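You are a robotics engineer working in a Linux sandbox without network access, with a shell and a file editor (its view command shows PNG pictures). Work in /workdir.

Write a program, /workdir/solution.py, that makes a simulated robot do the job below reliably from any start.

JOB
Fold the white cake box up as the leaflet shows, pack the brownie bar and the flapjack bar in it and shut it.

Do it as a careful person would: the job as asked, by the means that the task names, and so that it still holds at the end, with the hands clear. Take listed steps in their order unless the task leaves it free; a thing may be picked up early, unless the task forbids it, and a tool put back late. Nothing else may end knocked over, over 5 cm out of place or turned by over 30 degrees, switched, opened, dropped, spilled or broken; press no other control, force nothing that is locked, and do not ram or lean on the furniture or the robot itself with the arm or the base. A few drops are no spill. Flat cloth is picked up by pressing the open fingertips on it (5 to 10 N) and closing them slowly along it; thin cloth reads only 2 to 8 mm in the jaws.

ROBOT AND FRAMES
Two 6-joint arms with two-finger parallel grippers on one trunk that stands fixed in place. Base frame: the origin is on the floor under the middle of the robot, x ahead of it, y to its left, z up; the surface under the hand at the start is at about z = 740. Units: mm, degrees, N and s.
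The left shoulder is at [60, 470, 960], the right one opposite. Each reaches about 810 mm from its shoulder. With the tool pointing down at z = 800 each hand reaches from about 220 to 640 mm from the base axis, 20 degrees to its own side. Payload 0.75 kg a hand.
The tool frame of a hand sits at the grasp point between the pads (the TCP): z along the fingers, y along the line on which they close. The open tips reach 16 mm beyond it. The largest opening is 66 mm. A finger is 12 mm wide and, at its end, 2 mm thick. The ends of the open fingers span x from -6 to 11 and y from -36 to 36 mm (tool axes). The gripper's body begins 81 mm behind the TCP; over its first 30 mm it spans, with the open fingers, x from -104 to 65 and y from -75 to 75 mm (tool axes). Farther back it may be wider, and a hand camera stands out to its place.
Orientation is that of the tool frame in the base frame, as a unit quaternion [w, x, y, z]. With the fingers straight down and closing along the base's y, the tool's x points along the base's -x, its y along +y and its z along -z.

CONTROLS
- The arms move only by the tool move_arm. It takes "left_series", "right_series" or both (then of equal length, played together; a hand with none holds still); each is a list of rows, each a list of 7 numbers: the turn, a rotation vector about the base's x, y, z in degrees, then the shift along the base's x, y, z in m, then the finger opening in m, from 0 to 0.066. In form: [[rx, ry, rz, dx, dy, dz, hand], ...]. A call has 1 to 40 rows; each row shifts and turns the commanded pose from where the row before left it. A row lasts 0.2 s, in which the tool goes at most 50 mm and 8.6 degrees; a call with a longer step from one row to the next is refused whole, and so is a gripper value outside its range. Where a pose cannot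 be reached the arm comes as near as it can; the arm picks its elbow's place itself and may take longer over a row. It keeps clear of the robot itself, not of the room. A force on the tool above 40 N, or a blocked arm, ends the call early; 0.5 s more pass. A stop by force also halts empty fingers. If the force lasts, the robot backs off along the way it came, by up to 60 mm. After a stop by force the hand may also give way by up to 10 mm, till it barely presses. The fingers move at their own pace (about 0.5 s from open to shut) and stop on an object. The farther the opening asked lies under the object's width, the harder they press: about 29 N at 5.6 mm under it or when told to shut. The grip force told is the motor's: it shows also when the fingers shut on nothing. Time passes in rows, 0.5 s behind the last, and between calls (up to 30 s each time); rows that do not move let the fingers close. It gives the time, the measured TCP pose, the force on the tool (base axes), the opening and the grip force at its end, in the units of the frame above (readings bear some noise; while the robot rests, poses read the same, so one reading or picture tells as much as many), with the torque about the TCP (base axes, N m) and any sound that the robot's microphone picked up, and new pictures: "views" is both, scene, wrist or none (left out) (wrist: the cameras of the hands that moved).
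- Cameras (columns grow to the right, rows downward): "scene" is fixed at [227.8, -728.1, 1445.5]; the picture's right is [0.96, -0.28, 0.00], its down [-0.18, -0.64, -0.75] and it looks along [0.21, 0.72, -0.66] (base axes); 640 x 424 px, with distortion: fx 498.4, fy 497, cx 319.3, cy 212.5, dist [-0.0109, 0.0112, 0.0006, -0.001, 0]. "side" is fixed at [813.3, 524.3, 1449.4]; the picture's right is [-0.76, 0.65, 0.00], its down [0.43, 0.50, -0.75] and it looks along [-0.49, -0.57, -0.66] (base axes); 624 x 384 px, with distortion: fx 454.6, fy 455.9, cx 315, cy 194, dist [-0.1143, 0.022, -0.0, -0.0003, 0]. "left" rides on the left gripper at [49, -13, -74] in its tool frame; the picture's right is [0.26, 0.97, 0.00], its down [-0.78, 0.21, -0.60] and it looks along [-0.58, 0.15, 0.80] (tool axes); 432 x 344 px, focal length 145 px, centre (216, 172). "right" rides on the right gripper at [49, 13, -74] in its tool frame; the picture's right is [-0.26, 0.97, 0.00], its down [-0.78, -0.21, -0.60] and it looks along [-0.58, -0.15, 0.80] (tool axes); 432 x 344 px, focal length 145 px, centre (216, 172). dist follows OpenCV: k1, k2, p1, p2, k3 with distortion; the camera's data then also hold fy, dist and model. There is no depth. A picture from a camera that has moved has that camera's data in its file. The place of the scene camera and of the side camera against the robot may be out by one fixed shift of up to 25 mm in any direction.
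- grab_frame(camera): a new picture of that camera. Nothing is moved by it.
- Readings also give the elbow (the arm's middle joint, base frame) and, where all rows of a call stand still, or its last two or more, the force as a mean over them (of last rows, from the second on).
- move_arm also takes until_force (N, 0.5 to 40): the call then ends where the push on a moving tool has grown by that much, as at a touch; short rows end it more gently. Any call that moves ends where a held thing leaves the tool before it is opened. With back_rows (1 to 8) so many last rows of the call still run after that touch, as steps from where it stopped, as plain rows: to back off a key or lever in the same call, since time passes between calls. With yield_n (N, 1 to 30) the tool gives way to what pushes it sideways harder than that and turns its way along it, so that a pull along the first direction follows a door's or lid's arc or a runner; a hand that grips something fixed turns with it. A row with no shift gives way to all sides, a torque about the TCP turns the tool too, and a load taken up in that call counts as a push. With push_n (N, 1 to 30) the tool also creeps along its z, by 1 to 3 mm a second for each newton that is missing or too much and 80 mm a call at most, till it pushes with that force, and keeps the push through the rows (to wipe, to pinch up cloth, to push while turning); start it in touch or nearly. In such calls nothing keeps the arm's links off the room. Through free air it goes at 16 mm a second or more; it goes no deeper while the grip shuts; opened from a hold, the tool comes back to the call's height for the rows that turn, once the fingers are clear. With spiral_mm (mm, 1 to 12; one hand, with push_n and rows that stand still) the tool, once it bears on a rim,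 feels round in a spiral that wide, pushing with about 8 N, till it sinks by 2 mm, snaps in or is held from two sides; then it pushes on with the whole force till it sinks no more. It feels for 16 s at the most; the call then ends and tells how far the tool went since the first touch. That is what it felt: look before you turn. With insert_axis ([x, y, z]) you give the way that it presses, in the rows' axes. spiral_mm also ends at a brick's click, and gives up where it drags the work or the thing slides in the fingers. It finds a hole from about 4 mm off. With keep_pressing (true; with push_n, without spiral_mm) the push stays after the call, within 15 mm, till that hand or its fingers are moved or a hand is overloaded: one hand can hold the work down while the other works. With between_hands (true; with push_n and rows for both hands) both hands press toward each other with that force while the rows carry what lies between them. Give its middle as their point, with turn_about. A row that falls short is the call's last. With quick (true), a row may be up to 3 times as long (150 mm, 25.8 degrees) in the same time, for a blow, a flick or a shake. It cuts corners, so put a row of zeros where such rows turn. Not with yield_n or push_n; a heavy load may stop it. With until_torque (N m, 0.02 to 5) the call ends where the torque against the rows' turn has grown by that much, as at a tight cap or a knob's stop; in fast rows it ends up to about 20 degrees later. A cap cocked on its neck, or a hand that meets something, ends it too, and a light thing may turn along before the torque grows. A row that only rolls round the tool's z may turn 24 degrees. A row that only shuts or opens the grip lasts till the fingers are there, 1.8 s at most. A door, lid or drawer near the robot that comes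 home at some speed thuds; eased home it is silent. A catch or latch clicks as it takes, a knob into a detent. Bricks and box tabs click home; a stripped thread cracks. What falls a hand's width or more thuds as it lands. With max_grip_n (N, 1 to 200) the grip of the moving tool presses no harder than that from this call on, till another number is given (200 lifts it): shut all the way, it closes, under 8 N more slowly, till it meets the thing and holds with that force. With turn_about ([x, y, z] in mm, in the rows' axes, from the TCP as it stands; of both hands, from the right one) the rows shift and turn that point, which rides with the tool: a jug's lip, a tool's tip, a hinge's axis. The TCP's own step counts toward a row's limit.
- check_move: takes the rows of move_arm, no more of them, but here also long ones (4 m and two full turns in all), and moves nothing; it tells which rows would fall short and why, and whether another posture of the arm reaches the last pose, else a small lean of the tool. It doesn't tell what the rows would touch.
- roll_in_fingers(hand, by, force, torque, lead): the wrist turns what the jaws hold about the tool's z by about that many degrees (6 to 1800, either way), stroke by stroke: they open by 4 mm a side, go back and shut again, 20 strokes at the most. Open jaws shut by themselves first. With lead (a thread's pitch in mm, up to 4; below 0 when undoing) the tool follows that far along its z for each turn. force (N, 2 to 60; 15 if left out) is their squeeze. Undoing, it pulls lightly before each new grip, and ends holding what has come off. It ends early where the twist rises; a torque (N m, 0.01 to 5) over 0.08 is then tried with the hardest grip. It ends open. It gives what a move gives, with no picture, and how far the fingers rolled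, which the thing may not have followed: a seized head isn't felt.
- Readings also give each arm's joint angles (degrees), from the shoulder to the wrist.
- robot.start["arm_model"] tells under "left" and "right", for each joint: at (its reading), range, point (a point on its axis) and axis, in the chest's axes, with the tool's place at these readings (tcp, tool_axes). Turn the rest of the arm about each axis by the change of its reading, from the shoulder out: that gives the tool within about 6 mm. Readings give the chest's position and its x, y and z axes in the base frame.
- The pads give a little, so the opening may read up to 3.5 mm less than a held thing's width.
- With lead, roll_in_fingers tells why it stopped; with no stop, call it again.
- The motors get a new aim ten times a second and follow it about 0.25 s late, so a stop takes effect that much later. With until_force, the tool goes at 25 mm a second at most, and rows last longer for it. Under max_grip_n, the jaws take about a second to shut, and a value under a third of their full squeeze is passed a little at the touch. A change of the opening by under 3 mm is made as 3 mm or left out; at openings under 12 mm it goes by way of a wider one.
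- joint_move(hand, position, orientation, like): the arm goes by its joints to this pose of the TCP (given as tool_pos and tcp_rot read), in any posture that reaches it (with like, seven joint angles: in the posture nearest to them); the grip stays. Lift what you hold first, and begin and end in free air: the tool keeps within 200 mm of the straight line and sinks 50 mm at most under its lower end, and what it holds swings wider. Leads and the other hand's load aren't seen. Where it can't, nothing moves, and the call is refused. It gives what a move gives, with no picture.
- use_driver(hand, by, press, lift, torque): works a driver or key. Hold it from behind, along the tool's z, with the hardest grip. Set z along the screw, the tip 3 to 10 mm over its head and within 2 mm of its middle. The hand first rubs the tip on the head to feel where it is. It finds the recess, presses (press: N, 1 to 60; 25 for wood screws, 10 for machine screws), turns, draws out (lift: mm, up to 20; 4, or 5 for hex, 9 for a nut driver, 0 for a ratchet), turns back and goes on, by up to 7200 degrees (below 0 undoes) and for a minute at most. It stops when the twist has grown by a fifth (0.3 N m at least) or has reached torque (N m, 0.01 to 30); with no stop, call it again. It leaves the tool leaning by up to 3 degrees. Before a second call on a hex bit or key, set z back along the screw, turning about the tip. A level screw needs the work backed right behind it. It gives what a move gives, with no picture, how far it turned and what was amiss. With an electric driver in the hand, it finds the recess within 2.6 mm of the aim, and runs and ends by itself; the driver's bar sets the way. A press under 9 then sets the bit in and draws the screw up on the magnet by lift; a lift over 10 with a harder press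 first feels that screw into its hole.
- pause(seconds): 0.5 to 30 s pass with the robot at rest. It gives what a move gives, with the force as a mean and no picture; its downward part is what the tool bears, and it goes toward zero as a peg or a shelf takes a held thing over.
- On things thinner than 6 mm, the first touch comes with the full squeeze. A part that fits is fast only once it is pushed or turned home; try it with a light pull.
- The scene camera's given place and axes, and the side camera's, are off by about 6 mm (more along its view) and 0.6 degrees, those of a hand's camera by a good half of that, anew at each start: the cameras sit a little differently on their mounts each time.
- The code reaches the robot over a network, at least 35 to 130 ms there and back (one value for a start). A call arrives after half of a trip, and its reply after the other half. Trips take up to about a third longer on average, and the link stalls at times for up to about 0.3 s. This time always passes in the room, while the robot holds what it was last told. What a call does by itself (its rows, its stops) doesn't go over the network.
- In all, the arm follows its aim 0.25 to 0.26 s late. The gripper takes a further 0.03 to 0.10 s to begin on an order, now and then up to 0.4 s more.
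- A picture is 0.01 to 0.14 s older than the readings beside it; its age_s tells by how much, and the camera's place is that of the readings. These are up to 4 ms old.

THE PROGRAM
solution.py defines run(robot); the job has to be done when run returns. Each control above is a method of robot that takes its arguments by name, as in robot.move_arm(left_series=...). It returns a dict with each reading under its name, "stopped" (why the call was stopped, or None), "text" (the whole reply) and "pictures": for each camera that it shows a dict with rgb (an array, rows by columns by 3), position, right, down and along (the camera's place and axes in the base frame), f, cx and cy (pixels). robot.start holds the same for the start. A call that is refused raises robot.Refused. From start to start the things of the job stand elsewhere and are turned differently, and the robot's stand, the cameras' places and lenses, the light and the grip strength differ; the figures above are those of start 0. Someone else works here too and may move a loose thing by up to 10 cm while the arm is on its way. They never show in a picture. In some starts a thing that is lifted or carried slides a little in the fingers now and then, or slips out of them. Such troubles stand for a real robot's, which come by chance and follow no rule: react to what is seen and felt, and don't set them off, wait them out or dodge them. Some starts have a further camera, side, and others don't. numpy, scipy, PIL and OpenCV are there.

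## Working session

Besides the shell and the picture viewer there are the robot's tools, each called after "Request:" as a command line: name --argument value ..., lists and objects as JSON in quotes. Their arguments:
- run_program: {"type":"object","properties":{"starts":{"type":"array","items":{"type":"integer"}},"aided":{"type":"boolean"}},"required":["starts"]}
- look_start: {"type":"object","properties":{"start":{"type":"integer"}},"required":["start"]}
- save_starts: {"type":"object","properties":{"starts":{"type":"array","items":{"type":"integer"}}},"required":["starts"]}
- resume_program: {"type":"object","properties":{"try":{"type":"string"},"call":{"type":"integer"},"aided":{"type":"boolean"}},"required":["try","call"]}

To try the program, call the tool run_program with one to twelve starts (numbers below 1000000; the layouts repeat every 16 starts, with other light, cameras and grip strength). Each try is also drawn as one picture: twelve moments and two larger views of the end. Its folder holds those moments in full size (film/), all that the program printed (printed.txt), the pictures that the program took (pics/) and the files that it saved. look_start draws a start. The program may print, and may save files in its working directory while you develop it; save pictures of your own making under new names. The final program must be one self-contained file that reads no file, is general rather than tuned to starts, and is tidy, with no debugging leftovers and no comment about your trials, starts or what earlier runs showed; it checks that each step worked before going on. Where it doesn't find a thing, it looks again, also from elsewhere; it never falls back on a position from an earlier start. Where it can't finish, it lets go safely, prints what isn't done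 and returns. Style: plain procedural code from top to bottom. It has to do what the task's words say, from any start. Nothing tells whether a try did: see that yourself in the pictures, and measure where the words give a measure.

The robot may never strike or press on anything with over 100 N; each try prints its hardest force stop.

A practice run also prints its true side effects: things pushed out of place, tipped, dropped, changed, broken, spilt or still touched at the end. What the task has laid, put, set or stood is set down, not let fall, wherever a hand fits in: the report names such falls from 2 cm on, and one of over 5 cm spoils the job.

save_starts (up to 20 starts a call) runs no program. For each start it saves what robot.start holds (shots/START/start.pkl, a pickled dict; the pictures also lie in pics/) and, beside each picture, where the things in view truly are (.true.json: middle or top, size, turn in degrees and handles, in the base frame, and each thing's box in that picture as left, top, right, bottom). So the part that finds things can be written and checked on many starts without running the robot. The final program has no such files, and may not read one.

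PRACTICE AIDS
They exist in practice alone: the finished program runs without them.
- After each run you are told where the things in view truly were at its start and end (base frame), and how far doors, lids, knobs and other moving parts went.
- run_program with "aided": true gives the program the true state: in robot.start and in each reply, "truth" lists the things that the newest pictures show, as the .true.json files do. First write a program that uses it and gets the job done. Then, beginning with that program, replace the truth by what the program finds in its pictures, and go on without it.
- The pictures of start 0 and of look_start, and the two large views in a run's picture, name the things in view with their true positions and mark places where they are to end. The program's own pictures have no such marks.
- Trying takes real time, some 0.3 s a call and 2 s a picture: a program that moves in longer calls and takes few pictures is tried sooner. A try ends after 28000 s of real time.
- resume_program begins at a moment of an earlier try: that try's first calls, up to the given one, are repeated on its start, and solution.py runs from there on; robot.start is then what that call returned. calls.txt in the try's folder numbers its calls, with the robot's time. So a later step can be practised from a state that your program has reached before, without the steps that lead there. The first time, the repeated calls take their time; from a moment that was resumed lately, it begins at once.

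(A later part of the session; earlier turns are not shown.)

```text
truly, parts that move: white cake box right side turns from 90 (shut) to 0 (open) degrees: -0 at the start, -0 to 158.3 on the way, 90.9 at the end; white cake box inner wall turns from 90 (shut) to 0 (open) degrees: -0 at the start, -0 to 133.3 on the way, 91.2 at the end; white cake box wall top turns from 90 (shut) to 0 (open) degrees: -0 at the start, -0 to 94 on the way, 88.4 at the end; white cake box right front ear turns from 90 (shut) to 0 (open) degrees: -0 at the start, -70.1 to 146.9 on the way, 89.6 at the end; white cake box right back ear turns from 90 (shut) to 0 (open) degrees: 0 at the start, -70.1 to 157.2 on the way, 91.4 at the end; white cake box front wall turns from 90 (shut) to 0 (open) degrees: -0 at the start, -0.1 to 90.6 on the way, 89.5 at the end; white cake box back wall turns from 90 (shut) to 0 (open) degrees: -0 at the start, -1.3 to 90.6 on the way, 87.7 at the end; white cake box left front ear turns from 90 (shut) to 0 (open) degrees: -0 at the start, -59.7 to 152.4 on the way, 89.6 at the end
The box is folded, packed and shut.

start 1027: the program ran to its end; ended at 1171 s after 573 calls; force stops 0; side effects: none; picture: runs/164_start1027/film.png
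truly, at the start (base frame, mm): white cake box middle [361.0, -89.0, 741.0], turned -163.0 degrees; brownie bar middle [331.0, 212.0, 749.0], turned 78.0 degrees; white cake box inside top [361.0, -91.0, 743.0], turned -163.0 degrees; flapjack bar middle [466.0, 150.0, 749.0], turned 61.0 degrees; white cake box right side middle [257.0, -120.0, 741.0], turned to -0.0 degrees (shut 90.0, open 0.0); white cake box back wall middle [393.0, -197.0, 741.0], turned to -0.0 degrees (shut 90.0, open 0.0); white cake box right back ear middle [290.0, -228.0, 741.0], turned to 0.0 degrees (shut 90.0, open 0.0); white cake box inner wall middle [311.0, 76.0, 741.0], turned to -0.0 degrees (shut 90.0, open 0.0); white cake box wall top middle [320.0, 48.0, 741.0], turned to -0.0 degrees (shut 90.0, open 0.0); white cake box left side middle [464.0, -58.0, 741.0], turned to -0.0 degrees (shut 90.0, open 0.0); white cake box front wall middle [328.0, 20.0, 741.0], turned to -0.0 degrees (shut 90.0, open 0.0); white cake box right front ear middle [225.0, -12.0, 741.0], turned to -0.0 degrees (shut 90.0, open 0.0); white cake box left back ear middle [497.0, -166.0, 741.0], turned to 0.0 degrees (shut 90.0, open 0.0); white cake box lid middle [424.0, -301.0, 741.0], turned to 0.0 degrees (shut 90.0, open 0.0); white cake box right lid wing middle [332.0, -332.0, 741.0], turned to 0.0 degrees (shut 90.0, open 0.0); white cake box left front ear middle [432.0, 50.0, 741.0], turned to -0.0 degrees (shut 90.0, open 0.0)
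truly, at the end (base frame, mm): white cake box middle [407.0, 101.0, 741.0], turned 179.0 degrees; brownie bar middle [407.0, 119.0, 752.0], turned 89.0 degrees; white cake box inside top [407.0, 99.0, 743.0], turned 179.0 degrees; flapjack bar middle [402.0, 57.0, 752.0], turned 89.0 degrees; white cake box wall top middle [408.0, 184.0, 794.0], turned to 92.4 degrees (shut 90.0, open 0.0); white cake box right front ear middle [356.0, 185.0, 768.0], turned to 89.6 degrees (shut 90.0, open 0.0); white cake box front wall middle [408.0, 188.0, 768.0], turned to 89.5 degrees (shut 90.0, open 0.0); white cake box inner wall middle [408.0, 181.0, 768.0], turned to 88.0 degrees (shut 90.0, open 0.0); white cake box lid flap middle [408.0, 176.0, 769.0], turned to 85.1 degrees (shut 90.0, open 0.0); white cake box left front ear middle [460.0, 184.0, 768.0], turned to 89.6 degrees (shut 90.0, open 0.0); white cake box lid middle [407.0, 94.0, 793.0], turned to 93.4 degrees (shut 90.0, open 0.0); white cake box right side middle [325.0, 102.0, 768.0], turned to 89.9 degrees (shut 90.0, open 0.0); white cake box right lid wing middle [330.0, 98.0, 772.0], turned to 91.2 degrees (shut 90.0, open 0.0); white cake box left lid wing middle [482.0, 96.0, 772.0], turned to 95.3 degrees (shut 90.0, open 0.0); white cake box left side middle [488.0, 100.0, 768.0], turned to 89.8 degrees (shut 90.0, open 0.0); white cake box right back ear middle [354.0, 18.0, 768.0], turned to 89.5 degrees (shut 90.0, open 0.0)
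truly, parts that move: white cake box right side turns from 90 (shut) to 0 (open) degrees: -0 at the start, -0 to 154.5 on the way, 89.9 at the end; white cake box back wall turns from 90 (shut) to 0 (open) degrees: -0 at the start, -1.7 to 90.6 on the way, 87.7 at the end; white cake box right back ear turns from 90 (shut) to 0 (open) degrees: 0 at the start, -57.6 to 158.1 on the way, 89.5 at the end; white cake box inner wall turns from 90 (shut) to 0 (open) degrees: -0 at the start, -0 to 118.5 on the way, 88 at the end; white cake box wall top turns from 90 (shut) to 0 (open) degrees: -0 at the start, -0.1 to 97 on the way, 92.4 at the end; white cake box left side turns from 90 (shut) to 0 (open) degrees: -0 at the start, -0 to 154.1 on the way, 89.8 at the end; white cake box front wall turns from 90 (shut) to 0 (open) degrees: -0 at the start, -0.1 to 90.5 on the way, 89.5 at the end; white cake box right front ear turns from 90 (shut) to 0 (open) degrees: -0 at the start, -57.7 to 150 on the way, 89.6 at the end
The box is folded, packed and shut.

start 1028: the program ran to its end; ended at 1165 s after 588 calls; force stops 0; side effects: none; picture: runs/164_start1028/film.png
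truly, at the start (base frame, mm): white cake box middle [449.0, -41.0, 741.0], turned 150.0 degrees; brownie bar middle [270.0, 239.0, 749.0], turned -120.0 degrees; white cake box inside top [448.0, -42.0, 743.0], turned 150.0 degrees; flapjack bar middle [476.0, 199.0, 749.0], turned 111.0 degrees; white cake box right back ear middle [300.0, -84.0, 741.0], turned to 0.0 degrees (shut 90.0, open 0.0); white cake box back wall middle [393.0, -139.0, 741.0], turned to -0.0 degrees (shut 90.0, open 0.0); white cake box right side middle [356.0, 13.0, 741.0], turned to -0.0 degrees (shut 90.0, open 0.0); white cake box right lid wing middle [253.0, -187.0, 741.0], turned to 0.0 degrees (shut 90.0, open 0.0); white cake box lid middle [339.0, -233.0, 741.0], turned to 0.0 degrees (shut 90.0, open 0.0); white cake box left back ear middle [487.0, -192.0, 741.0], turned to 0.0 degrees (shut 90.0, open 0.0); white cake box left side middle [543.0, -95.0, 741.0], turned to -0.0 degrees (shut 90.0, open 0.0); white cake box left lid wing middle [422.0, -284.0, 741.0], turned to 0.0 degrees (shut 90.0, open 0.0); white cake box right front ear middle [412.0, 111.0, 741.0], turned to -0.0 degrees (shut 90.0, open 0.0); white cake box front wall middle [506.0, 58.0, 741.0], turned to -0.0 degrees (shut 90.0, open 0.0); white cake box lid flap middle [288.0, -322.0, 741.0], turned to 0.0 degrees (shut 90.0, open 0.0); white cake box wall top middle [521.0, 83.0, 741.0], turned to -0.0 degrees (shut 90.0, open 0.0)
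truly, at the end (base frame, mm): white cake box middle [397.0, 110.0, 741.0], turned -180.0 degrees; brownie bar middle [398.0, 132.0, 752.0], turned -89.0 degrees; white cake box inside top [397.0, 108.0, 743.0], turned -180.0 degrees; flapjack bar middle [401.0, 70.0, 752.0], turned 91.0 degrees; white cake box wall top middle [396.0, 194.0, 795.0], turned to 90.2 degrees (shut 90.0, open 0.0); white cake box right front ear middle [344.0, 193.0, 768.0], turned to 89.6 degrees (shut 90.0, open 0.0); white cake box front wall middle [396.0, 197.0, 768.0], turned to 89.5 degrees (shut 90.0, open 0.0); white cake box lid flap middle [396.0, 186.0, 774.0], turned to 88.2 degrees (shut 90.0, open 0.0); white cake box inner wall middle [396.0, 190.0, 768.0], turned to 89.0 degrees (shut 90.0, open 0.0); white cake box left front ear middle [449.0, 194.0, 768.0], turned to 89.6 degrees (shut 90.0, open 0.0); white cake box lid middle [397.0, 103.0, 795.0], turned to 91.5 degrees (shut 90.0, open 0.0); white cake box right lid wing middle [321.0, 106.0, 775.0], turned to 94.3 degrees (shut 90.0, open 0.0); white cake box right side middle [315.0, 110.0, 768.0], turned to 89.9 degrees (shut 90.0, open 0.0); white cake box left lid wing middle [471.0, 107.0, 775.0], turned to 97.5 degrees (shut 90.0, open 0.0); white cake box left side middle [478.0, 111.0, 768.0], turned to 89.9 degrees (shut 90.0, open 0.0); white cake box right back ear middle [345.0, 28.0, 768.0], turned to 93.4 degrees (shut 90.0, open 0.0)
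truly, parts that move: white cake box right back ear turns from 90 (shut) to 0 (open) degrees: 0 at the start, -63.3 to 159 on the way, 93.4 at the end; white cake box back wall turns from 90 (shut) to 0 (open) degrees: -0 at the start, -1.7 to 90.6 on the way, 88 at the end; white cake box right side turns from 90 (shut) to 0 (open) degrees: -0 at the start, -0 to 156.3 on the way, 89.9 at the end; white cake box right lid wing turns from 90 (shut) to 0 (open) degrees: 0 at the start, 0 to 158.7 on the way, 94.3 at the end; white cake box lid turns from 90 (shut) to 0 (open) degrees: 0 at the start, -0.6 to 91.5 on the way, 91.5 at the end; white cake box left back ear turns from 90 (shut) to 0 (open) degrees: 0 at the start, -68.7 to 159.9 on the way, 93.5 at the end; white cake box left side turns from 90 (shut) to 0 (open) degrees: -0 at the start, -0 to 158 on the way, 89.9 at the end; white cake box left lid wing turns from 90 (shut) to 0 (open) degrees: 0 at the start, 0 to 164.1 on the way, 97.5 at the end
The box is folded, packed and shut.

start 1029: the program ran to its end; ended at 1140 s after 570 calls; force stops 0; side effects: none; picture: runs/164_start1029/film.png
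truly, at the start (base frame, mm): white cake box middle [409.0, -111.0, 741.0], turned -175.0 degrees; brownie bar middle [314.0, 228.0, 749.0], turned 164.0 degrees; white cake box inside top [410.0, -112.0, 743.0], turned -175.0 degrees; flapjack bar middle [477.0, 253.0, 749.0], turned 139.0 degrees; white cake box right side middle [302.0, -120.0, 741.0], turned to -0.0 degrees (shut 90.0, open 0.0); white cake box right front ear middle [292.0, -7.0, 741.0], turned to -0.0 degrees (shut 90.0, open 0.0); white cake box front wall middle [400.0, 2.0, 741.0], turned to -0.0 degrees (shut 90.0, open 0.0); white cake box wall top middle [397.0, 32.0, 741.0], turned to -0.0 degrees (shut 90.0, open 0.0); white cake box inner wall middle [395.0, 61.0, 741.0], turned to -0.0 degrees (shut 90.0, open 0.0); white cake box right back ear middle [311.0, -232.0, 741.0], turned to 0.0 degrees (shut 90.0, open 0.0); white cake box back wall middle [419.0, -223.0, 741.0], turned to -0.0 degrees (shut 90.0, open 0.0); white cake box left side middle [517.0, -101.0, 741.0], turned to -0.0 degrees (shut 90.0, open 0.0); white cake box left front ear middle [508.0, 11.0, 741.0], turned to -0.0 degrees (shut 90.0, open 0.0); white cake box left back ear middle [527.0, -214.0, 741.0], turned to 0.0 degrees (shut 90.0, open 0.0); white cake box right lid wing middle [331.0, -343.0, 741.0], turned to 0.0 degrees (shut 90.0, open 0.0); white cake box lid middle [428.0, -331.0, 741.0], turned to 0.0 degrees (shut 90.0, open 0.0)
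truly, at the end (base frame, mm): white cake box middle [378.0, 109.0, 741.0], turned -179.0 degrees; brownie bar middle [376.0, 132.0, 752.0], turned 91.0 degrees; white cake box inside top [378.0, 107.0, 743.0], turned -179.0 degrees; flapjack bar middle [380.0, 71.0, 752.0], turned 91.0 degrees; white cake box wall top middle [377.0, 193.0, 795.0], turned to 90.5 degrees (shut 90.0, open 0.0); white cake box right front ear middle [325.0, 192.0, 768.0], turned to 89.6 degrees (shut 90.0, open 0.0); white cake box front wall middle [377.0, 196.0, 768.0], turned to 89.5 degrees (shut 90.0, open 0.0); white cake box lid flap middle [377.0, 184.0, 776.0], turned to 88.6 degrees (shut 90.0, open 0.0); white cake box inner wall middle [377.0, 189.0, 768.0], turned to 88.8 degrees (shut 90.0, open 0.0); white cake box left front ear middle [429.0, 193.0, 767.0], turned to 89.6 degrees (shut 90.0, open 0.0); white cake box lid middle [378.0, 102.0, 796.0], turned to 90.9 degrees (shut 90.0, open 0.0); white cake box right lid wing middle [302.0, 105.0, 776.0], turned to 92.4 degrees (shut 90.0, open 0.0); white cake box right side middle [297.0, 108.0, 768.0], turned to 89.7 degrees (shut 90.0, open 0.0); white cake box left lid wing middle [453.0, 107.0, 776.0], turned to 97.0 degrees (shut 90.0, open 0.0); white cake box left side middle [459.0, 110.0, 768.0], turned to 91.4 degrees (shut 90.0, open 0.0); white cake box right back ear middle [327.0, 26.0, 768.0], turned to 91.5 degrees (shut 90.0, open 0.0)
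truly, parts that move: white cake box right side turns from 90 (shut) to 0 (open) degrees: -0 at the start, -0 to 156.3 on the way, 89.7 at the end; white cake box right front ear turns from 90 (shut) to 0 (open) degrees: -0 at the start, -63.4 to 149.2 on the way, 89.6 at the end; white cake box front wall turns from 90 (shut) to 0 (open) degrees: -0 at the start, -0.1 to 90.5 on the way, 89.5 at the end; white cake box wall top turns from 90 (shut) to 0 (open) degrees: -0 at the start, -0 to 94.5 on the way, 90.5 at the end; white cake box inner wall turns from 90 (shut) to 0 (open) degrees: -0 at the start, -0 to 117.8 on the way, 88.8 at the end; white cake box right back ear turns from 90 (shut) to 0 (open) degrees: 0 at the start, -63.4 to 157.3 on the way, 91.5 at the end; white cake box back wall turns from 90 (shut) to 0 (open) degrees: -0 at the start, -1.7 to 90.6 on the way, 87.7 at the end; white cake box left side turns from 90 (shut) to 0 (open) degrees: -0 at the start, -0 to 158.7 on the way, 91.4 at the end
The box is folded, packed and shut.

start 1030: the program ran to its end; ended at 1546 s after 834 calls; force stops 0; side effects: none; picture: runs/164_start1030/film.png
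truly, at the start (base frame, mm): white cake box middle [420.0, -283.0, 741.0], turned 141.0 degrees; brownie bar middle [363.0, 2.0, 749.0], turned -87.0 degrees; white cake box inside top [419.0, -285.0, 743.0], turned 141.0 degrees; flapjack bar middle [526.0, -28.0, 749.0], turned 71.0 degrees; leaflet middle [505.0, -550.0, 873.0], turned -132.0 degrees; white cake box left side middle [504.0, -351.0, 741.0], turned to -0.0 degrees (shut 90.0, open 0.0); white cake box left back ear middle [434.0, -439.0, 741.0], turned to 0.0 degrees (shut 90.0, open 0.0); white cake box back wall middle [349.0, -372.0, 741.0], turned to -0.0 degrees (shut 90.0, open 0.0); white cake box left front ear middle [574.0, -263.0, 741.0], turned to -0.0 degrees (shut 90.0, open 0.0); white cake box left lid wing middle [355.0, -520.0, 741.0], turned to 0.0 degrees (shut 90.0, open 0.0); white cake box front wall middle [491.0, -195.0, 741.0], turned to -0.0 degrees (shut 90.0, open 0.0); white cake box lid middle [281.0, -456.0, 741.0], turned to 0.0 degrees (shut 90.0, open 0.0); white cake box right side middle [335.0, -216.0, 741.0], turned to -0.0 degrees (shut 90.0, open 0.0); white cake box right back ear middle [265.0, -304.0, 741.0], turned to 0.0 degrees (shut 90.0, open 0.0); white cake box right front ear middle [406.0, -128.0, 741.0], turned to -0.0 degrees (shut 90.0, open 0.0); white cake box wall top middle [509.0, -172.0, 741.0], turned to -0.0 degrees (shut 90.0, open 0.0)
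truly, at the end (base frame, mm): white cake box middle [404.0, 85.0, 741.0], turned -179.0 degrees; brownie bar middle [406.0, 108.0, 752.0], turned -89.0 degrees; white cake box inside top [404.0, 84.0, 743.0], turned -179.0 degrees; flapjack bar middle [404.0, 45.0, 752.0], turned 91.0 degrees; white cake box wall top middle [403.0, 169.0, 794.0], turned to 92.6 degrees (shut 90.0, open 0.0); white cake box right front ear middle [351.0, 168.0, 768.0], turned to 89.6 degrees (shut 90.0, open 0.0); white cake box front wall middle [403.0, 172.0, 768.0], turned to 89.5 degrees (shut 90.0, open 0.0); white cake box lid flap middle [403.0, 161.0, 775.0], turned to 88.1 degrees (shut 90.0, open 0.0); white cake box inner wall middle [403.0, 165.0, 768.0], turned to 86.7 degrees (shut 90.0, open 0.0); white cake box left front ear middle [454.0, 169.0, 767.0], turned to 89.6 degrees (shut 90.0, open 0.0); leaflet middle [505.0, -550.0, 873.0], turned -132.0 degrees; white cake box lid middle [404.0, 78.0, 796.0], turned to 91.5 degrees (shut 90.0, open 0.0); white cake box right lid wing middle [327.0, 81.0, 775.0], turned to 91.5 degrees (shut 90.0, open 0.0); white cake box right side middle [323.0, 84.0, 768.0], turned to 90.6 degrees (shut 90.0, open 0.0); white cake box left lid wing middle [481.0, 83.0, 775.0], turned to 89.8 degrees (shut 90.0, open 0.0); white cake box left side middle [485.0, 86.0, 768.0], turned to 91.3 degrees (shut 90.0, open 0.0)
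truly, parts that move: white cake box left side turns from 90 (shut) to 0 (open) degrees: -0 at the start, -0 to 159.5 on the way, 91.3 at the end; white cake box left back ear turns from 90 (shut) to 0 (open) degrees: 0 at the start, -73.7 to 157.8 on the way, 91.3 at the end; white cake box back wall turns from 90 (shut) to 0 (open) degrees: -0 at the start, -1.5 to 90.6 on the way, 87.7 at the end; white cake box left front ear turns from 90 (shut) to 0 (open) degrees: -0 at the start, -73.7 to 150.1 on the way, 89.6 at the end; white cake box left lid wing turns from 90 (shut) to 0 (open) degrees: 0 at the start, 0 to 150.7 on the way, 89.8 at the end; white cake box front wall turns from 90 (shut) to 0 (open) degrees: -0 at the start, -0.1 to 90.6 on the way, 89.5 at the end; white cake box lid turns from 90 (shut) to 0 (open) degrees: 0 at the start, -0.5 to 91.5 on the way, 91.5 at the end; white cake box right side turns from 90 (shut) to 0 (open) degrees: -0 at the start, -0 to 157.8 on the way, 90.6 at the end
Cut short in raise_back: the box isn't where it was
Cut short in raise_back: the box isn't where it was
The box is folded, packed and shut.

start 1031: the program ran to its end; ended at 1205 s after 592 calls; force stops 0; side effects: none; picture: runs/164_start1031/film.png
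truly, at the start (base frame, mm): white cake box middle [342.0, -123.0, 741.0], turned -152.0 degrees; brownie bar middle [281.0, 207.0, 749.0], turned -78.0 degrees; white cake box inside top [343.0, -125.0, 743.0], turned -152.0 degrees; flapjack bar middle [452.0, 204.0, 749.0], turned 167.0 degrees; white cake box front wall middle [289.0, -23.0, 741.0], turned to -0.0 degrees (shut 90.0, open 0.0); white cake box left side middle [438.0, -73.0, 741.0], turned to -0.0 degrees (shut 90.0, open 0.0); white cake box right side middle [246.0, -173.0, 741.0], turned to -0.0 degrees (shut 90.0, open 0.0); white cake box back wall middle [394.0, -223.0, 741.0], turned to -0.0 degrees (shut 90.0, open 0.0); white cake box wall top middle [276.0, 4.0, 741.0], turned to -0.0 degrees (shut 90.0, open 0.0); white cake box left front ear middle [386.0, 27.0, 741.0], turned to -0.0 degrees (shut 90.0, open 0.0); white cake box right front ear middle [194.0, -73.0, 741.0], turned to -0.0 degrees (shut 90.0, open 0.0); white cake box inner wall middle [262.0, 30.0, 741.0], turned to -0.0 degrees (shut 90.0, open 0.0); white cake box left back ear middle [490.0, -173.0, 741.0], turned to 0.0 degrees (shut 90.0, open 0.0); white cake box right back ear middle [298.0, -273.0, 741.0], turned to 0.0 degrees (shut 90.0, open 0.0); white cake box lid middle [444.0, -319.0, 741.0], turned to 0.0 degrees (shut 90.0, open 0.0); white cake box left lid wing middle [532.0, -277.0, 741.0], turned to 0.0 degrees (shut 90.0, open 0.0)
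truly, at the end (base frame, mm): white cake box middle [391.0, 114.0, 741.0], turned -180.0 degrees; brownie bar middle [388.0, 135.0, 752.0], turned -89.0 degrees; white cake box inside top [391.0, 112.0, 743.0], turned -180.0 degrees; flapjack bar middle [391.0, 72.0, 752.0], turned 90.0 degrees; white cake box wall top middle [390.0, 198.0, 794.0], turned to 93.0 degrees (shut 90.0, open 0.0); white cake box right front ear middle [338.0, 197.0, 768.0], turned to 89.6 degrees (shut 90.0, open 0.0); white cake box front wall middle [390.0, 201.0, 768.0], turned to 89.5 degrees (shut 90.0, open 0.0); white cake box lid flap middle [390.0, 190.0, 774.0], turned to 88.0 degrees (shut 90.0, open 0.0); white cake box inner wall middle [390.0, 194.0, 768.0], turned to 86.3 degrees (shut 90.0, open 0.0); white cake box left front ear middle [442.0, 198.0, 768.0], turned to 89.6 degrees (shut 90.0, open 0.0); white cake box lid middle [391.0, 107.0, 795.0], turned to 91.7 degrees (shut 90.0, open 0.0); white cake box right lid wing middle [315.0, 111.0, 775.0], turned to 93.9 degrees (shut 90.0, open 0.0); white cake box right side middle [309.0, 114.0, 768.0], turned to 89.7 degrees (shut 90.0, open 0.0); white cake box left lid wing middle [465.0, 111.0, 775.0], turned to 97.3 degrees (shut 90.0, open 0.0); white cake box left side middle [472.0, 115.0, 768.0], turned to 89.7 degrees (shut 90.0, open 0.0); white cake box right back ear middle [339.0, 32.0, 768.0], turned to 92.4 degrees (shut 90.0, open 0.0)
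truly, parts that move: white cake box front wall turns from 90 (shut) to 0 (open) degrees: -0 at the start, -0.1 to 90.5 on the way, 89.5 at the end; white cake box left side turns from 90 (shut) to 0 (open) degrees: -0 at the start, -0 to 153.6 on the way, 89.7 at the end; white cake box right side turns from 90 (shut) to 0 (open) degrees: -0 at the start, -0 to 157.7 on the way, 89.7 at the end; white cake box back wall turns from 90 (shut) to 0 (open) degrees: -0 at the start, -0.4 to 90.6 on the way, 87.9 at the end; white cake box wall top turns from 90 (shut) to 0 (open) degrees: -0 at the start, -0 to 94.3 on the way, 93 at the end; white cake box left front ear turns from 90 (shut) to 0 (open) degrees: -0 at the start, -53.9 to 148.3 on the way, 89.6 at the end; white cake box right front ear turns from 90 (shut) to 0 (open) degrees: -0 at the start, -68 to 149.4 on the way, 89.6 at the end; white cake box inner wall turns from 90 (shut) to 0 (open) degrees: -0 at the start, -0 to 109.6 on the way, 86.3 at the end
The box is folded, packed and shut.

start 1032: the program ran to its end; ended at 1190 s after 584 calls; force stops 0; side effects: none; picture: runs/164_start1032/film.png
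truly, at the start (base frame, mm): white cake box middle [388.0, -192.0, 741.0], turned -165.0 degrees; brownie bar middle [341.0, 130.0, 749.0], turned 17.0 degrees; white cake box inside top [388.0, -193.0, 743.0], turned -165.0 degrees; flapjack bar middle [462.0, 174.0, 749.0], turned 159.0 degrees; white cake box right side middle [283.0, -219.0, 741.0], turned to -0.0 degrees (shut 90.0, open 0.0); white cake box inner wall middle [344.0, -25.0, 741.0], turned to -0.0 degrees (shut 90.0, open 0.0); white cake box right back ear middle [312.0, -328.0, 741.0], turned to 0.0 degrees (shut 90.0, open 0.0); white cake box wall top middle [352.0, -53.0, 741.0], turned to -0.0 degrees (shut 90.0, open 0.0); white cake box back wall middle [416.0, -301.0, 741.0], turned to -0.0 degrees (shut 90.0, open 0.0); white cake box front wall middle [359.0, -82.0, 741.0], turned to -0.0 degrees (shut 90.0, open 0.0); white cake box right front ear middle [255.0, -110.0, 741.0], turned to -0.0 degrees (shut 90.0, open 0.0); white cake box left side middle [493.0, -164.0, 741.0], turned to -0.0 degrees (shut 90.0, open 0.0); white cake box right lid wing middle [350.0, -434.0, 741.0], turned to 0.0 degrees (shut 90.0, open 0.0); white cake box left back ear middle [521.0, -273.0, 741.0], turned to 0.0 degrees (shut 90.0, open 0.0); white cake box left front ear middle [464.0, -56.0, 741.0], turned to -0.0 degrees (shut 90.0, open 0.0); white cake box lid middle [444.0, -406.0, 741.0], turned to 0.0 degrees (shut 90.0, open 0.0)
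truly, at the end (base frame, mm): white cake box middle [390.0, 108.0, 741.0], turned 178.0 degrees; brownie bar middle [390.0, 129.0, 752.0], turned 88.0 degrees; white cake box wall top middle [393.0, 192.0, 795.0], turned to 90.4 degrees (shut 90.0, open 0.0); white cake box right front ear middle [340.0, 193.0, 768.0], turned to 89.6 degrees (shut 90.0, open 0.0); white cake box front wall middle [393.0, 195.0, 768.0], turned to 89.5 degrees (shut 90.0, open 0.0); white cake box inner wall middle [393.0, 188.0, 768.0], turned to 89.1 degrees (shut 90.0, open 0.0); white cake box lid flap middle [392.0, 184.0, 772.0], turned to 87.2 degrees (shut 90.0, open 0.0); white cake box left front ear middle [444.0, 190.0, 767.0], turned to 89.6 degrees (shut 90.0, open 0.0); white cake box lid middle [390.0, 101.0, 794.0], turned to 92.3 degrees (shut 90.0, open 0.0); white cake box right lid wing middle [314.0, 107.0, 774.0], turned to 94.3 degrees (shut 90.0, open 0.0); white cake box right side middle [308.0, 111.0, 768.0], turned to 89.7 degrees (shut 90.0, open 0.0); white cake box left lid wing middle [465.0, 102.0, 774.0], turned to 95.3 degrees (shut 90.0, open 0.0); white cake box left side middle [471.0, 106.0, 768.0], turned to 91.4 degrees (shut 90.0, open 0.0); white cake box right back ear middle [335.0, 27.0, 768.0], turned to 91.1 degrees (shut 90.0, open 0.0); white cake box back wall middle [387.0, 21.0, 768.0], turned to 87.8 degrees (shut 90.0, open 0.0); white cake box left back ear middle [439.0, 24.0, 767.0], turned to 92.0 degrees (shut 90.0, open 0.0)
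truly, parts that move: white cake box right side turns from 90 (shut) to 0 (open) degrees: -0 at the start, -0 to 154.8 on the way, 89.7 at the end; white cake box inner wall turns from 90 (shut) to 0 (open) degrees: -0 at the start, -0 to 129.5 on the way, 89.1 at the end; white cake box right back ear turns from 90 (shut) to 0 (open) degrees: 0 at the start, -58.6 to 157.8 on the way, 91.1 at the end; white cake box wall top turns from 90 (shut) to 0 (open) degrees: -0 at the start, -0.1 to 94.8 on the way, 90.4 at the end; white cake box back wall turns from 90 (shut) to 0 (open) degrees: -0 at the start, -1.4 to 90.6 on the way, 87.8 at the end; white cake box front wall turns from 90 (shut) to 0 (open) degrees: -0 at the start, -0.1 to 90.6 on the way, 89.5 at the end; white cake box right front ear turns from 90 (shut) to 0 (open) degrees: -0 at the start, -58.7 to 151.9 on the way, 89.6 at the end; white cake box left side turns from 90 (shut) to 0 (open) degrees: -0 at the start, -0 to 159.4 on the way, 91.4 at the end
The box is folded, packed and shut.

start 1033: the program ran to its end; ended at 1170 s after 575 calls; force stops 0; side effects: none; picture: runs/164_start1033/film.png
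truly, at the start (base frame, mm): white cake box middle [292.0, -20.0, 741.0], turned -151.0 degrees; brownie bar middle [293.0, 217.0, 749.0], turned 57.0 degrees; white cake box inside top [293.0, -22.0, 743.0], turned -151.0 degrees; flapjack bar middle [421.0, 198.0, 749.0], turned 5.0 degrees; white cake box back wall middle [347.0, -119.0, 741.0], turned to -0.0 degrees (shut 90.0, open 0.0); white cake box left back ear middle [441.0, -65.0, 741.0], turned to 0.0 degrees (shut 90.0, open 0.0); white cake box left side middle [386.0, 33.0, 741.0], turned to -0.0 degrees (shut 90.0, open 0.0); white cake box right back ear middle [253.0, -171.0, 741.0], turned to 0.0 degrees (shut 90.0, open 0.0); white cake box right side middle [198.0, -73.0, 741.0], turned to -0.0 degrees (shut 90.0, open 0.0); white cake box lid middle [401.0, -213.0, 741.0], turned to 0.0 degrees (shut 90.0, open 0.0); white cake box left lid wing middle [487.0, -168.0, 741.0], turned to 0.0 degrees (shut 90.0, open 0.0); white cake box front wall middle [236.0, 79.0, 741.0], turned to -0.0 degrees (shut 90.0, open 0.0); white cake box left front ear middle [330.0, 131.0, 741.0], turned to -0.0 degrees (shut 90.0, open 0.0); white cake box right lid wing middle [317.0, -264.0, 741.0], turned to 0.0 degrees (shut 90.0, open 0.0); white cake box wall top middle [221.0, 105.0, 741.0], turned to -0.0 degrees (shut 90.0, open 0.0); white cake box inner wall middle [207.0, 130.0, 741.0], turned to -0.0 degrees (shut 90.0, open 0.0)
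truly, at the end (base frame, mm): white cake box middle [401.0, 104.0, 741.0], turned -180.0 degrees; brownie bar middle [400.0, 127.0, 752.0], turned 90.0 degrees; white cake box inside top [401.0, 102.0, 743.0], turned -180.0 degrees; flapjack bar middle [398.0, 62.0, 752.0], turned -90.0 degrees; white cake box wall top middle [401.0, 188.0, 794.0], turned to 92.8 degrees (shut 90.0, open 0.0); white cake box front wall middle [401.0, 191.0, 768.0], turned to 89.5 degrees (shut 90.0, open 0.0); white cake box lid flap middle [401.0, 179.0, 773.0], turned to 87.7 degrees (shut 90.0, open 0.0); white cake box inner wall middle [401.0, 184.0, 768.0], turned to 86.4 degrees (shut 90.0, open 0.0); white cake box left front ear middle [453.0, 188.0, 768.0], turned to 89.6 degrees (shut 90.0, open 0.0); white cake box lid middle [401.0, 97.0, 795.0], turned to 92.0 degrees (shut 90.0, open 0.0); white cake box right lid wing middle [325.0, 100.0, 774.0], turned to 92.6 degrees (shut 90.0, open 0.0); white cake box right side middle [320.0, 104.0, 768.0], turned to 90.1 degrees (shut 90.0, open 0.0); white cake box left lid wing middle [476.0, 101.0, 774.0], turned to 97.9 degrees (shut 90.0, open 0.0); white cake box left side middle [482.0, 104.0, 768.0], turned to 90.8 degrees (shut 90.0, open 0.0); leaflet middle [675.0, -229.0, 873.0], turned -99.0 degrees; white cake box right back ear middle [349.0, 22.0, 768.0], turned to 91.9 degrees (shut 90.0, open 0.0)
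truly, parts that move: white cake box back wall turns from 90 (shut) to 0 (open) degrees: -0 at the start, -1.7 to 90.6 on the way, 87.8 at the end; white cake box left back ear turns from 90 (shut) to 0 (open) degrees: 0 at the start, -69 to 159 on the way, 92.5 at the end; white cake box left side turns from 90 (shut) to 0 (open) degrees: -0 at the start, -0 to 158.1 on the way, 90.8 at the end; white cake box right back ear turns from 90 (shut) to 0 (open) degrees: 0 at the start, -58 to 157.2 on the way, 91.9 at the end; white cake box right side turns from 90 (shut) to 0 (open) degrees: -0 at the start, -0 to 154.6 on the way, 90.1 at the end; white cake box lid turns from 90 (shut) to 0 (open) degrees: 0 at the start, -0.6 to 92 on the way, 92 at the end; white cake box left lid wing turns from 90 (shut) to 0 (open) degrees: 0 at the start, 0 to 164.7 on the way, 97.9 at the end; white cake box front wall turns from 90 (shut) to 0 (open) degrees: -0 at the start, -0.1 to 90.5 on the way, 89.5 at the end
The box is folded, packed and shut.

start 1034: the program ran to its end; ended at 1139 s after 565 calls; force stops 1, the hardest at 40 N; side effects: none; picture: runs/164_start1034/film.png
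truly, at the start (base frame, mm): white cake box middle [425.0, -81.0, 741.0], turned 176.0 degrees; brownie bar middle [322.0, 174.0, 749.0], turned -9.0 degrees; white cake box inside top [425.0, -83.0, 743.0], turned 176.0 degrees; flapjack bar middle [457.0, 212.0, 749.0], turned -56.0 degrees; white cake box right front ear middle [326.0, 39.0, 741.0], turned to -0.0 degrees (shut 90.0, open 0.0); white cake box inner wall middle [439.0, 91.0, 741.0], turned to -0.0 degrees (shut 90.0, open 0.0); white cake box wall top middle [436.0, 61.0, 741.0], turned to -0.0 degrees (shut 90.0, open 0.0); white cake box front wall middle [434.0, 32.0, 741.0], turned to -0.0 degrees (shut 90.0, open 0.0); white cake box right side middle [317.0, -73.0, 741.0], turned to -0.0 degrees (shut 90.0, open 0.0); white cake box right back ear middle [309.0, -185.0, 741.0], turned to 0.0 degrees (shut 90.0, open 0.0); white cake box back wall middle [417.0, -194.0, 741.0], turned to -0.0 degrees (shut 90.0, open 0.0); white cake box left front ear middle [542.0, 23.0, 741.0], turned to -0.0 degrees (shut 90.0, open 0.0); white cake box right lid wing middle [311.0, -298.0, 741.0], turned to 0.0 degrees (shut 90.0, open 0.0); white cake box lid middle [408.0, -302.0, 741.0], turned to 0.0 degrees (shut 90.0, open 0.0); white cake box left side middle [533.0, -90.0, 741.0], turned to -0.0 degrees (shut 90.0, open 0.0); white cake box left back ear middle [524.0, -202.0, 741.0], turned to 0.0 degrees (shut 90.0, open 0.0)
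truly, at the end (base frame, mm): white cake box middle [391.0, 111.0, 741.0], turned 180.0 degrees; brownie bar middle [391.0, 133.0, 752.0], turned 89.0 degrees; white cake box inside top [391.0, 110.0, 743.0], turned 180.0 degrees; flapjack bar middle [392.0, 70.0, 752.0], turned -91.0 degrees; white cake box wall top middle [392.0, 195.0, 794.0], turned to 91.7 degrees (shut 90.0, open 0.0); white cake box right front ear middle [340.0, 195.0, 768.0], turned to 89.6 degrees (shut 90.0, open 0.0); white cake box front wall middle [392.0, 198.0, 768.0], turned to 89.5 degrees (shut 90.0, open 0.0); white cake box lid flap middle [392.0, 187.0, 774.0], turned to 88.1 degrees (shut 90.0, open 0.0); white cake box inner wall middle [392.0, 191.0, 768.0], turned to 87.5 degrees (shut 90.0, open 0.0); white cake box left front ear middle [444.0, 194.0, 768.0], turned to 89.6 degrees (shut 90.0, open 0.0); white cake box lid middle [391.0, 104.0, 795.0], turned to 91.6 degrees (shut 90.0, open 0.0); white cake box right lid wing middle [316.0, 109.0, 775.0], turned to 93.3 degrees (shut 90.0, open 0.0); white cake box right side middle [310.0, 112.0, 768.0], turned to 89.8 degrees (shut 90.0, open 0.0); white cake box left lid wing middle [466.0, 107.0, 775.0], turned to 97.7 degrees (shut 90.0, open 0.0); white cake box left side middle [473.0, 111.0, 768.0], turned to 89.8 degrees (shut 90.0, open 0.0); white cake box right back ear middle [339.0, 30.0, 768.0], turned to 92.5 degrees (shut 90.0, open 0.0)
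truly, parts that move: white cake box right front ear turns from 90 (shut) to 0 (open) degrees: -0 at the start, -66.8 to 147.1 on the way, 89.6 at the end; white cake box inner wall turns from 90 (shut) to 0 (open) degrees: -0 at the start, -0 to 112 on the way, 87.5 at the end; white cake box wall top turns from 90 (shut) to 0 (open) degrees: -0 at the start, -0.1 to 95 on the way, 91.7 at the end; white cake box front wall turns from 90 (shut) to 0 (open) degrees: -0 at the start, -0.1 to 90.5 on the way, 89.5 at the end; white cake box right side turns from 90 (shut) to 0 (open) degrees: -0 at the start, -0 to 157.4 on the way, 89.8 at the end; white cake box right back ear turns from 90 (shut) to 0 (open) degrees: 0 at the start, -66.8 to 157.7 on the way, 92.5 at the end; white cake box back wall turns from 90 (shut) to 0 (open) degrees: -0 at the start, -1.4 to 90.6 on the way, 87.9 at the end; white cake box left front ear turns from 90 (shut) to 0 (open) degrees: -0 at the start, -64.7 to 152.7 on the way, 89.6 at the end
Cut short in lift_flap: stopped in row 4 (right hand): the force on the tool passed its limit at 40 N (the readings are from after the stop); the commanded pose is now the measured one
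The box is folded, packed and shut.

start 1035: the program ran to its end; ended at 2166 s after 1275 calls; force stops 10, the hardest at 43 N; side effects: none; picture: runs/164_start1035/film.png
truly, at the start (base frame, mm): white cake box middle [358.0, -59.0, 741.0], turned 158.0 degrees; brownie bar middle [312.0, 265.0, 749.0], turned 131.0 degrees; white cake box inside top [358.0, -61.0, 743.0], turned 158.0 degrees; flapjack bar middle [596.0, 224.0, 749.0], turned 161.0 degrees; white cake box right side middle [258.0, -18.0, 741.0], turned to -0.0 degrees (shut 90.0, open 0.0); white cake box back wall middle [315.0, -164.0, 741.0], turned to -0.0 degrees (shut 90.0, open 0.0); white cake box left side middle [459.0, -101.0, 741.0], turned to -0.0 degrees (shut 90.0, open 0.0); white cake box front wall middle [402.0, 45.0, 741.0], turned to -0.0 degrees (shut 90.0, open 0.0); white cake box wall top middle [413.0, 73.0, 741.0], turned to -0.0 degrees (shut 90.0, open 0.0); white cake box right back ear middle [216.0, -122.0, 741.0], turned to 0.0 degrees (shut 90.0, open 0.0); white cake box right front ear middle [301.0, 86.0, 741.0], turned to -0.0 degrees (shut 90.0, open 0.0); white cake box left back ear middle [416.0, -205.0, 741.0], turned to 0.0 degrees (shut 90.0, open 0.0); white cake box left front ear middle [501.0, 3.0, 741.0], turned to -0.0 degrees (shut 90.0, open 0.0); white cake box inner wall middle [424.0, 100.0, 741.0], turned to -0.0 degrees (shut 90.0, open 0.0); white cake box lid middle [274.0, -264.0, 741.0], turned to -0.0 degrees (shut 90.0, open 0.0); white cake box right lid wing middle [183.0, -230.0, 741.0], turned to 0.0 degrees (shut 90.0, open 0.0)
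truly, at the end (base frame, mm): white cake box middle [408.0, 123.0, 741.0], turned -176.0 degrees; brownie bar middle [403.0, 142.0, 752.0], turned 95.0 degrees; white cake box inside top [409.0, 121.0, 743.0], turned -176.0 degrees; flapjack bar middle [414.0, 86.0, 752.0], turned 95.0 degrees; white cake box wall top middle [402.0, 206.0, 796.0], turned to 72.0 degrees (shut 90.0, open 0.0); white cake box right front ear middle [350.0, 202.0, 768.0], turned to 89.6 degrees (shut 90.0, open 0.0); white cake box front wall middle [402.0, 210.0, 768.0], turned to 89.8 degrees (shut 90.0, open 0.0); white cake box inner wall middle [402.0, 203.0, 770.0], turned to 106.8 degrees (shut 90.0, open 0.0); white cake box left front ear middle [455.0, 210.0, 769.0], turned to 89.6 degrees (shut 90.0, open 0.0); white cake box right side middle [328.0, 117.0, 768.0], turned to 91.0 degrees (shut 90.0, open 0.0); white cake box left side middle [490.0, 129.0, 768.0], turned to 88.4 degrees (shut 90.0, open 0.0); white cake box lid flap middle [421.0, -41.0, 941.0], turned to 84.5 degrees (shut 90.0, open 0.0); white cake box lid middle [420.0, -30.0, 855.0], turned to 22.8 degrees (shut 90.0, open 0.0); white cake box right lid wing middle [344.0, -18.0, 866.0], turned to 95.4 degrees (shut 90.0, open 0.0); white cake box right back ear middle [363.0, 38.0, 768.0], turned to 93.2 degrees (shut 90.0, open 0.0); white cake box left back ear middle [467.0, 47.0, 769.0], turned to 94.7 degrees (shut 90.0, open 0.0)
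truly, parts that move: white cake box right side turns from 90 (shut) to 0 (open) degrees: -0 at the start, -0 to 158 on the way, 91 at the end; white cake box back wall turns from 90 (shut) to 0 (open) degrees: -0 at the start, -1.6 to 91.2 on the way, 45.5 at the end; white cake box left side turns from 90 (shut) to 0 (open) degrees: -0 at the start, -0 to 159 on the way, 88.4 at the end; white cake box front wall turns from 90 (shut) to 0 (open) degrees: -0 at the start, -0.1 to 90.6 on the way, 89.8 at the end; white cake box wall top turns from 90 (shut) to 0 (open) degrees: -0 at the start, -0.1 to 94 on the way, 72 at the end; white cake box right back ear turns from 90 (shut) to 0 (open) degrees: 0 at the start, -69 to 157.5 on the way, 93.2 at the end; white cake box right front ear turns from 90 (shut) to 0 (open) degrees: -0 at the start, -69 to 147 on the way, 89.6 at the end; white cake box left back ear turns from 90 (shut) to 0 (open) degrees: 0 at the start, -72.1 to 160.2 on the way, 94.7 at the end
Cut short in lift_flap: stopped in row 15 (left hand): the force on the tool passed its limit at 40 N (the readings are from after the stop); the commanded pose is now the measured one
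Cut short in shut: stopped in row 5 (left hand): the force on the tool passed its limit at 42 N (the readings are from after the stop); the commanded pose is now the measured one
Cut short in shut: stopped in row 6 (left hand): the force on the tool passed its limit at 40 N (the readings are from after the stop); the commanded pose is now the measured one
Cut short in shut: stopped in row 5 (left hand): the force on the tool passed its limit at 43 N (the readings are from after the stop); the commanded pose is now the measured one
Cut short in shut: stopped in row 8 (left hand): the force on the tool passed its limit at 41 N (the readings are from after the stop); the commanded pose is now the measured one
Cut short in shut: stopped in row 5 (right hand): the force on the tool passed its limit at 40 N (the readings are from after the stop); the commanded pose is now the measured one
Cut short in shut: stopped in row 6 (left hand): the force on the tool passed its limit at 42 N (the readings are from after the stop); the commanded pose is now the measured one
Cut short in shut: stopped in row 5 (left hand): the force on the tool passed its limit at 40 N (the readings are from after the stop); the commanded pose is now the measured one
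Cut short in shut: stopped in row 3 (left hand): the force on the tool passed its limit at 40 N (the readings are from after the stop); the commanded pose is now the measured one
Cut short in shut: stopped in row 6 (left hand): the force on the tool passed its limit at 40 N (the readings are from after the stop); the commanded pose is now the measured one
Not done: shutting the box.
```

```bash
cd /workdir && cp solution.py final_164.py && cp -r src src_164 && python3 endview.py 164 && ls runs/164_start1035 runs/164_start1035/film && wc -l runs/164_start1035/calls.txt
```

```text
runs/164_start1035:
calls.txt
film
film.png
pics
printed.txt
solution.py

runs/164_start1035/film:
00_0s.png
01_932s.png
02_1305s.png
03_1502s.png
04_1657s.png
05_1750s.png
06_1860s.png
07_1933s.png
08_1990s.png
09_2020s.png
10_2096s.png
11_2166s.png
1275 runs/164_start1035/calls.txt
```

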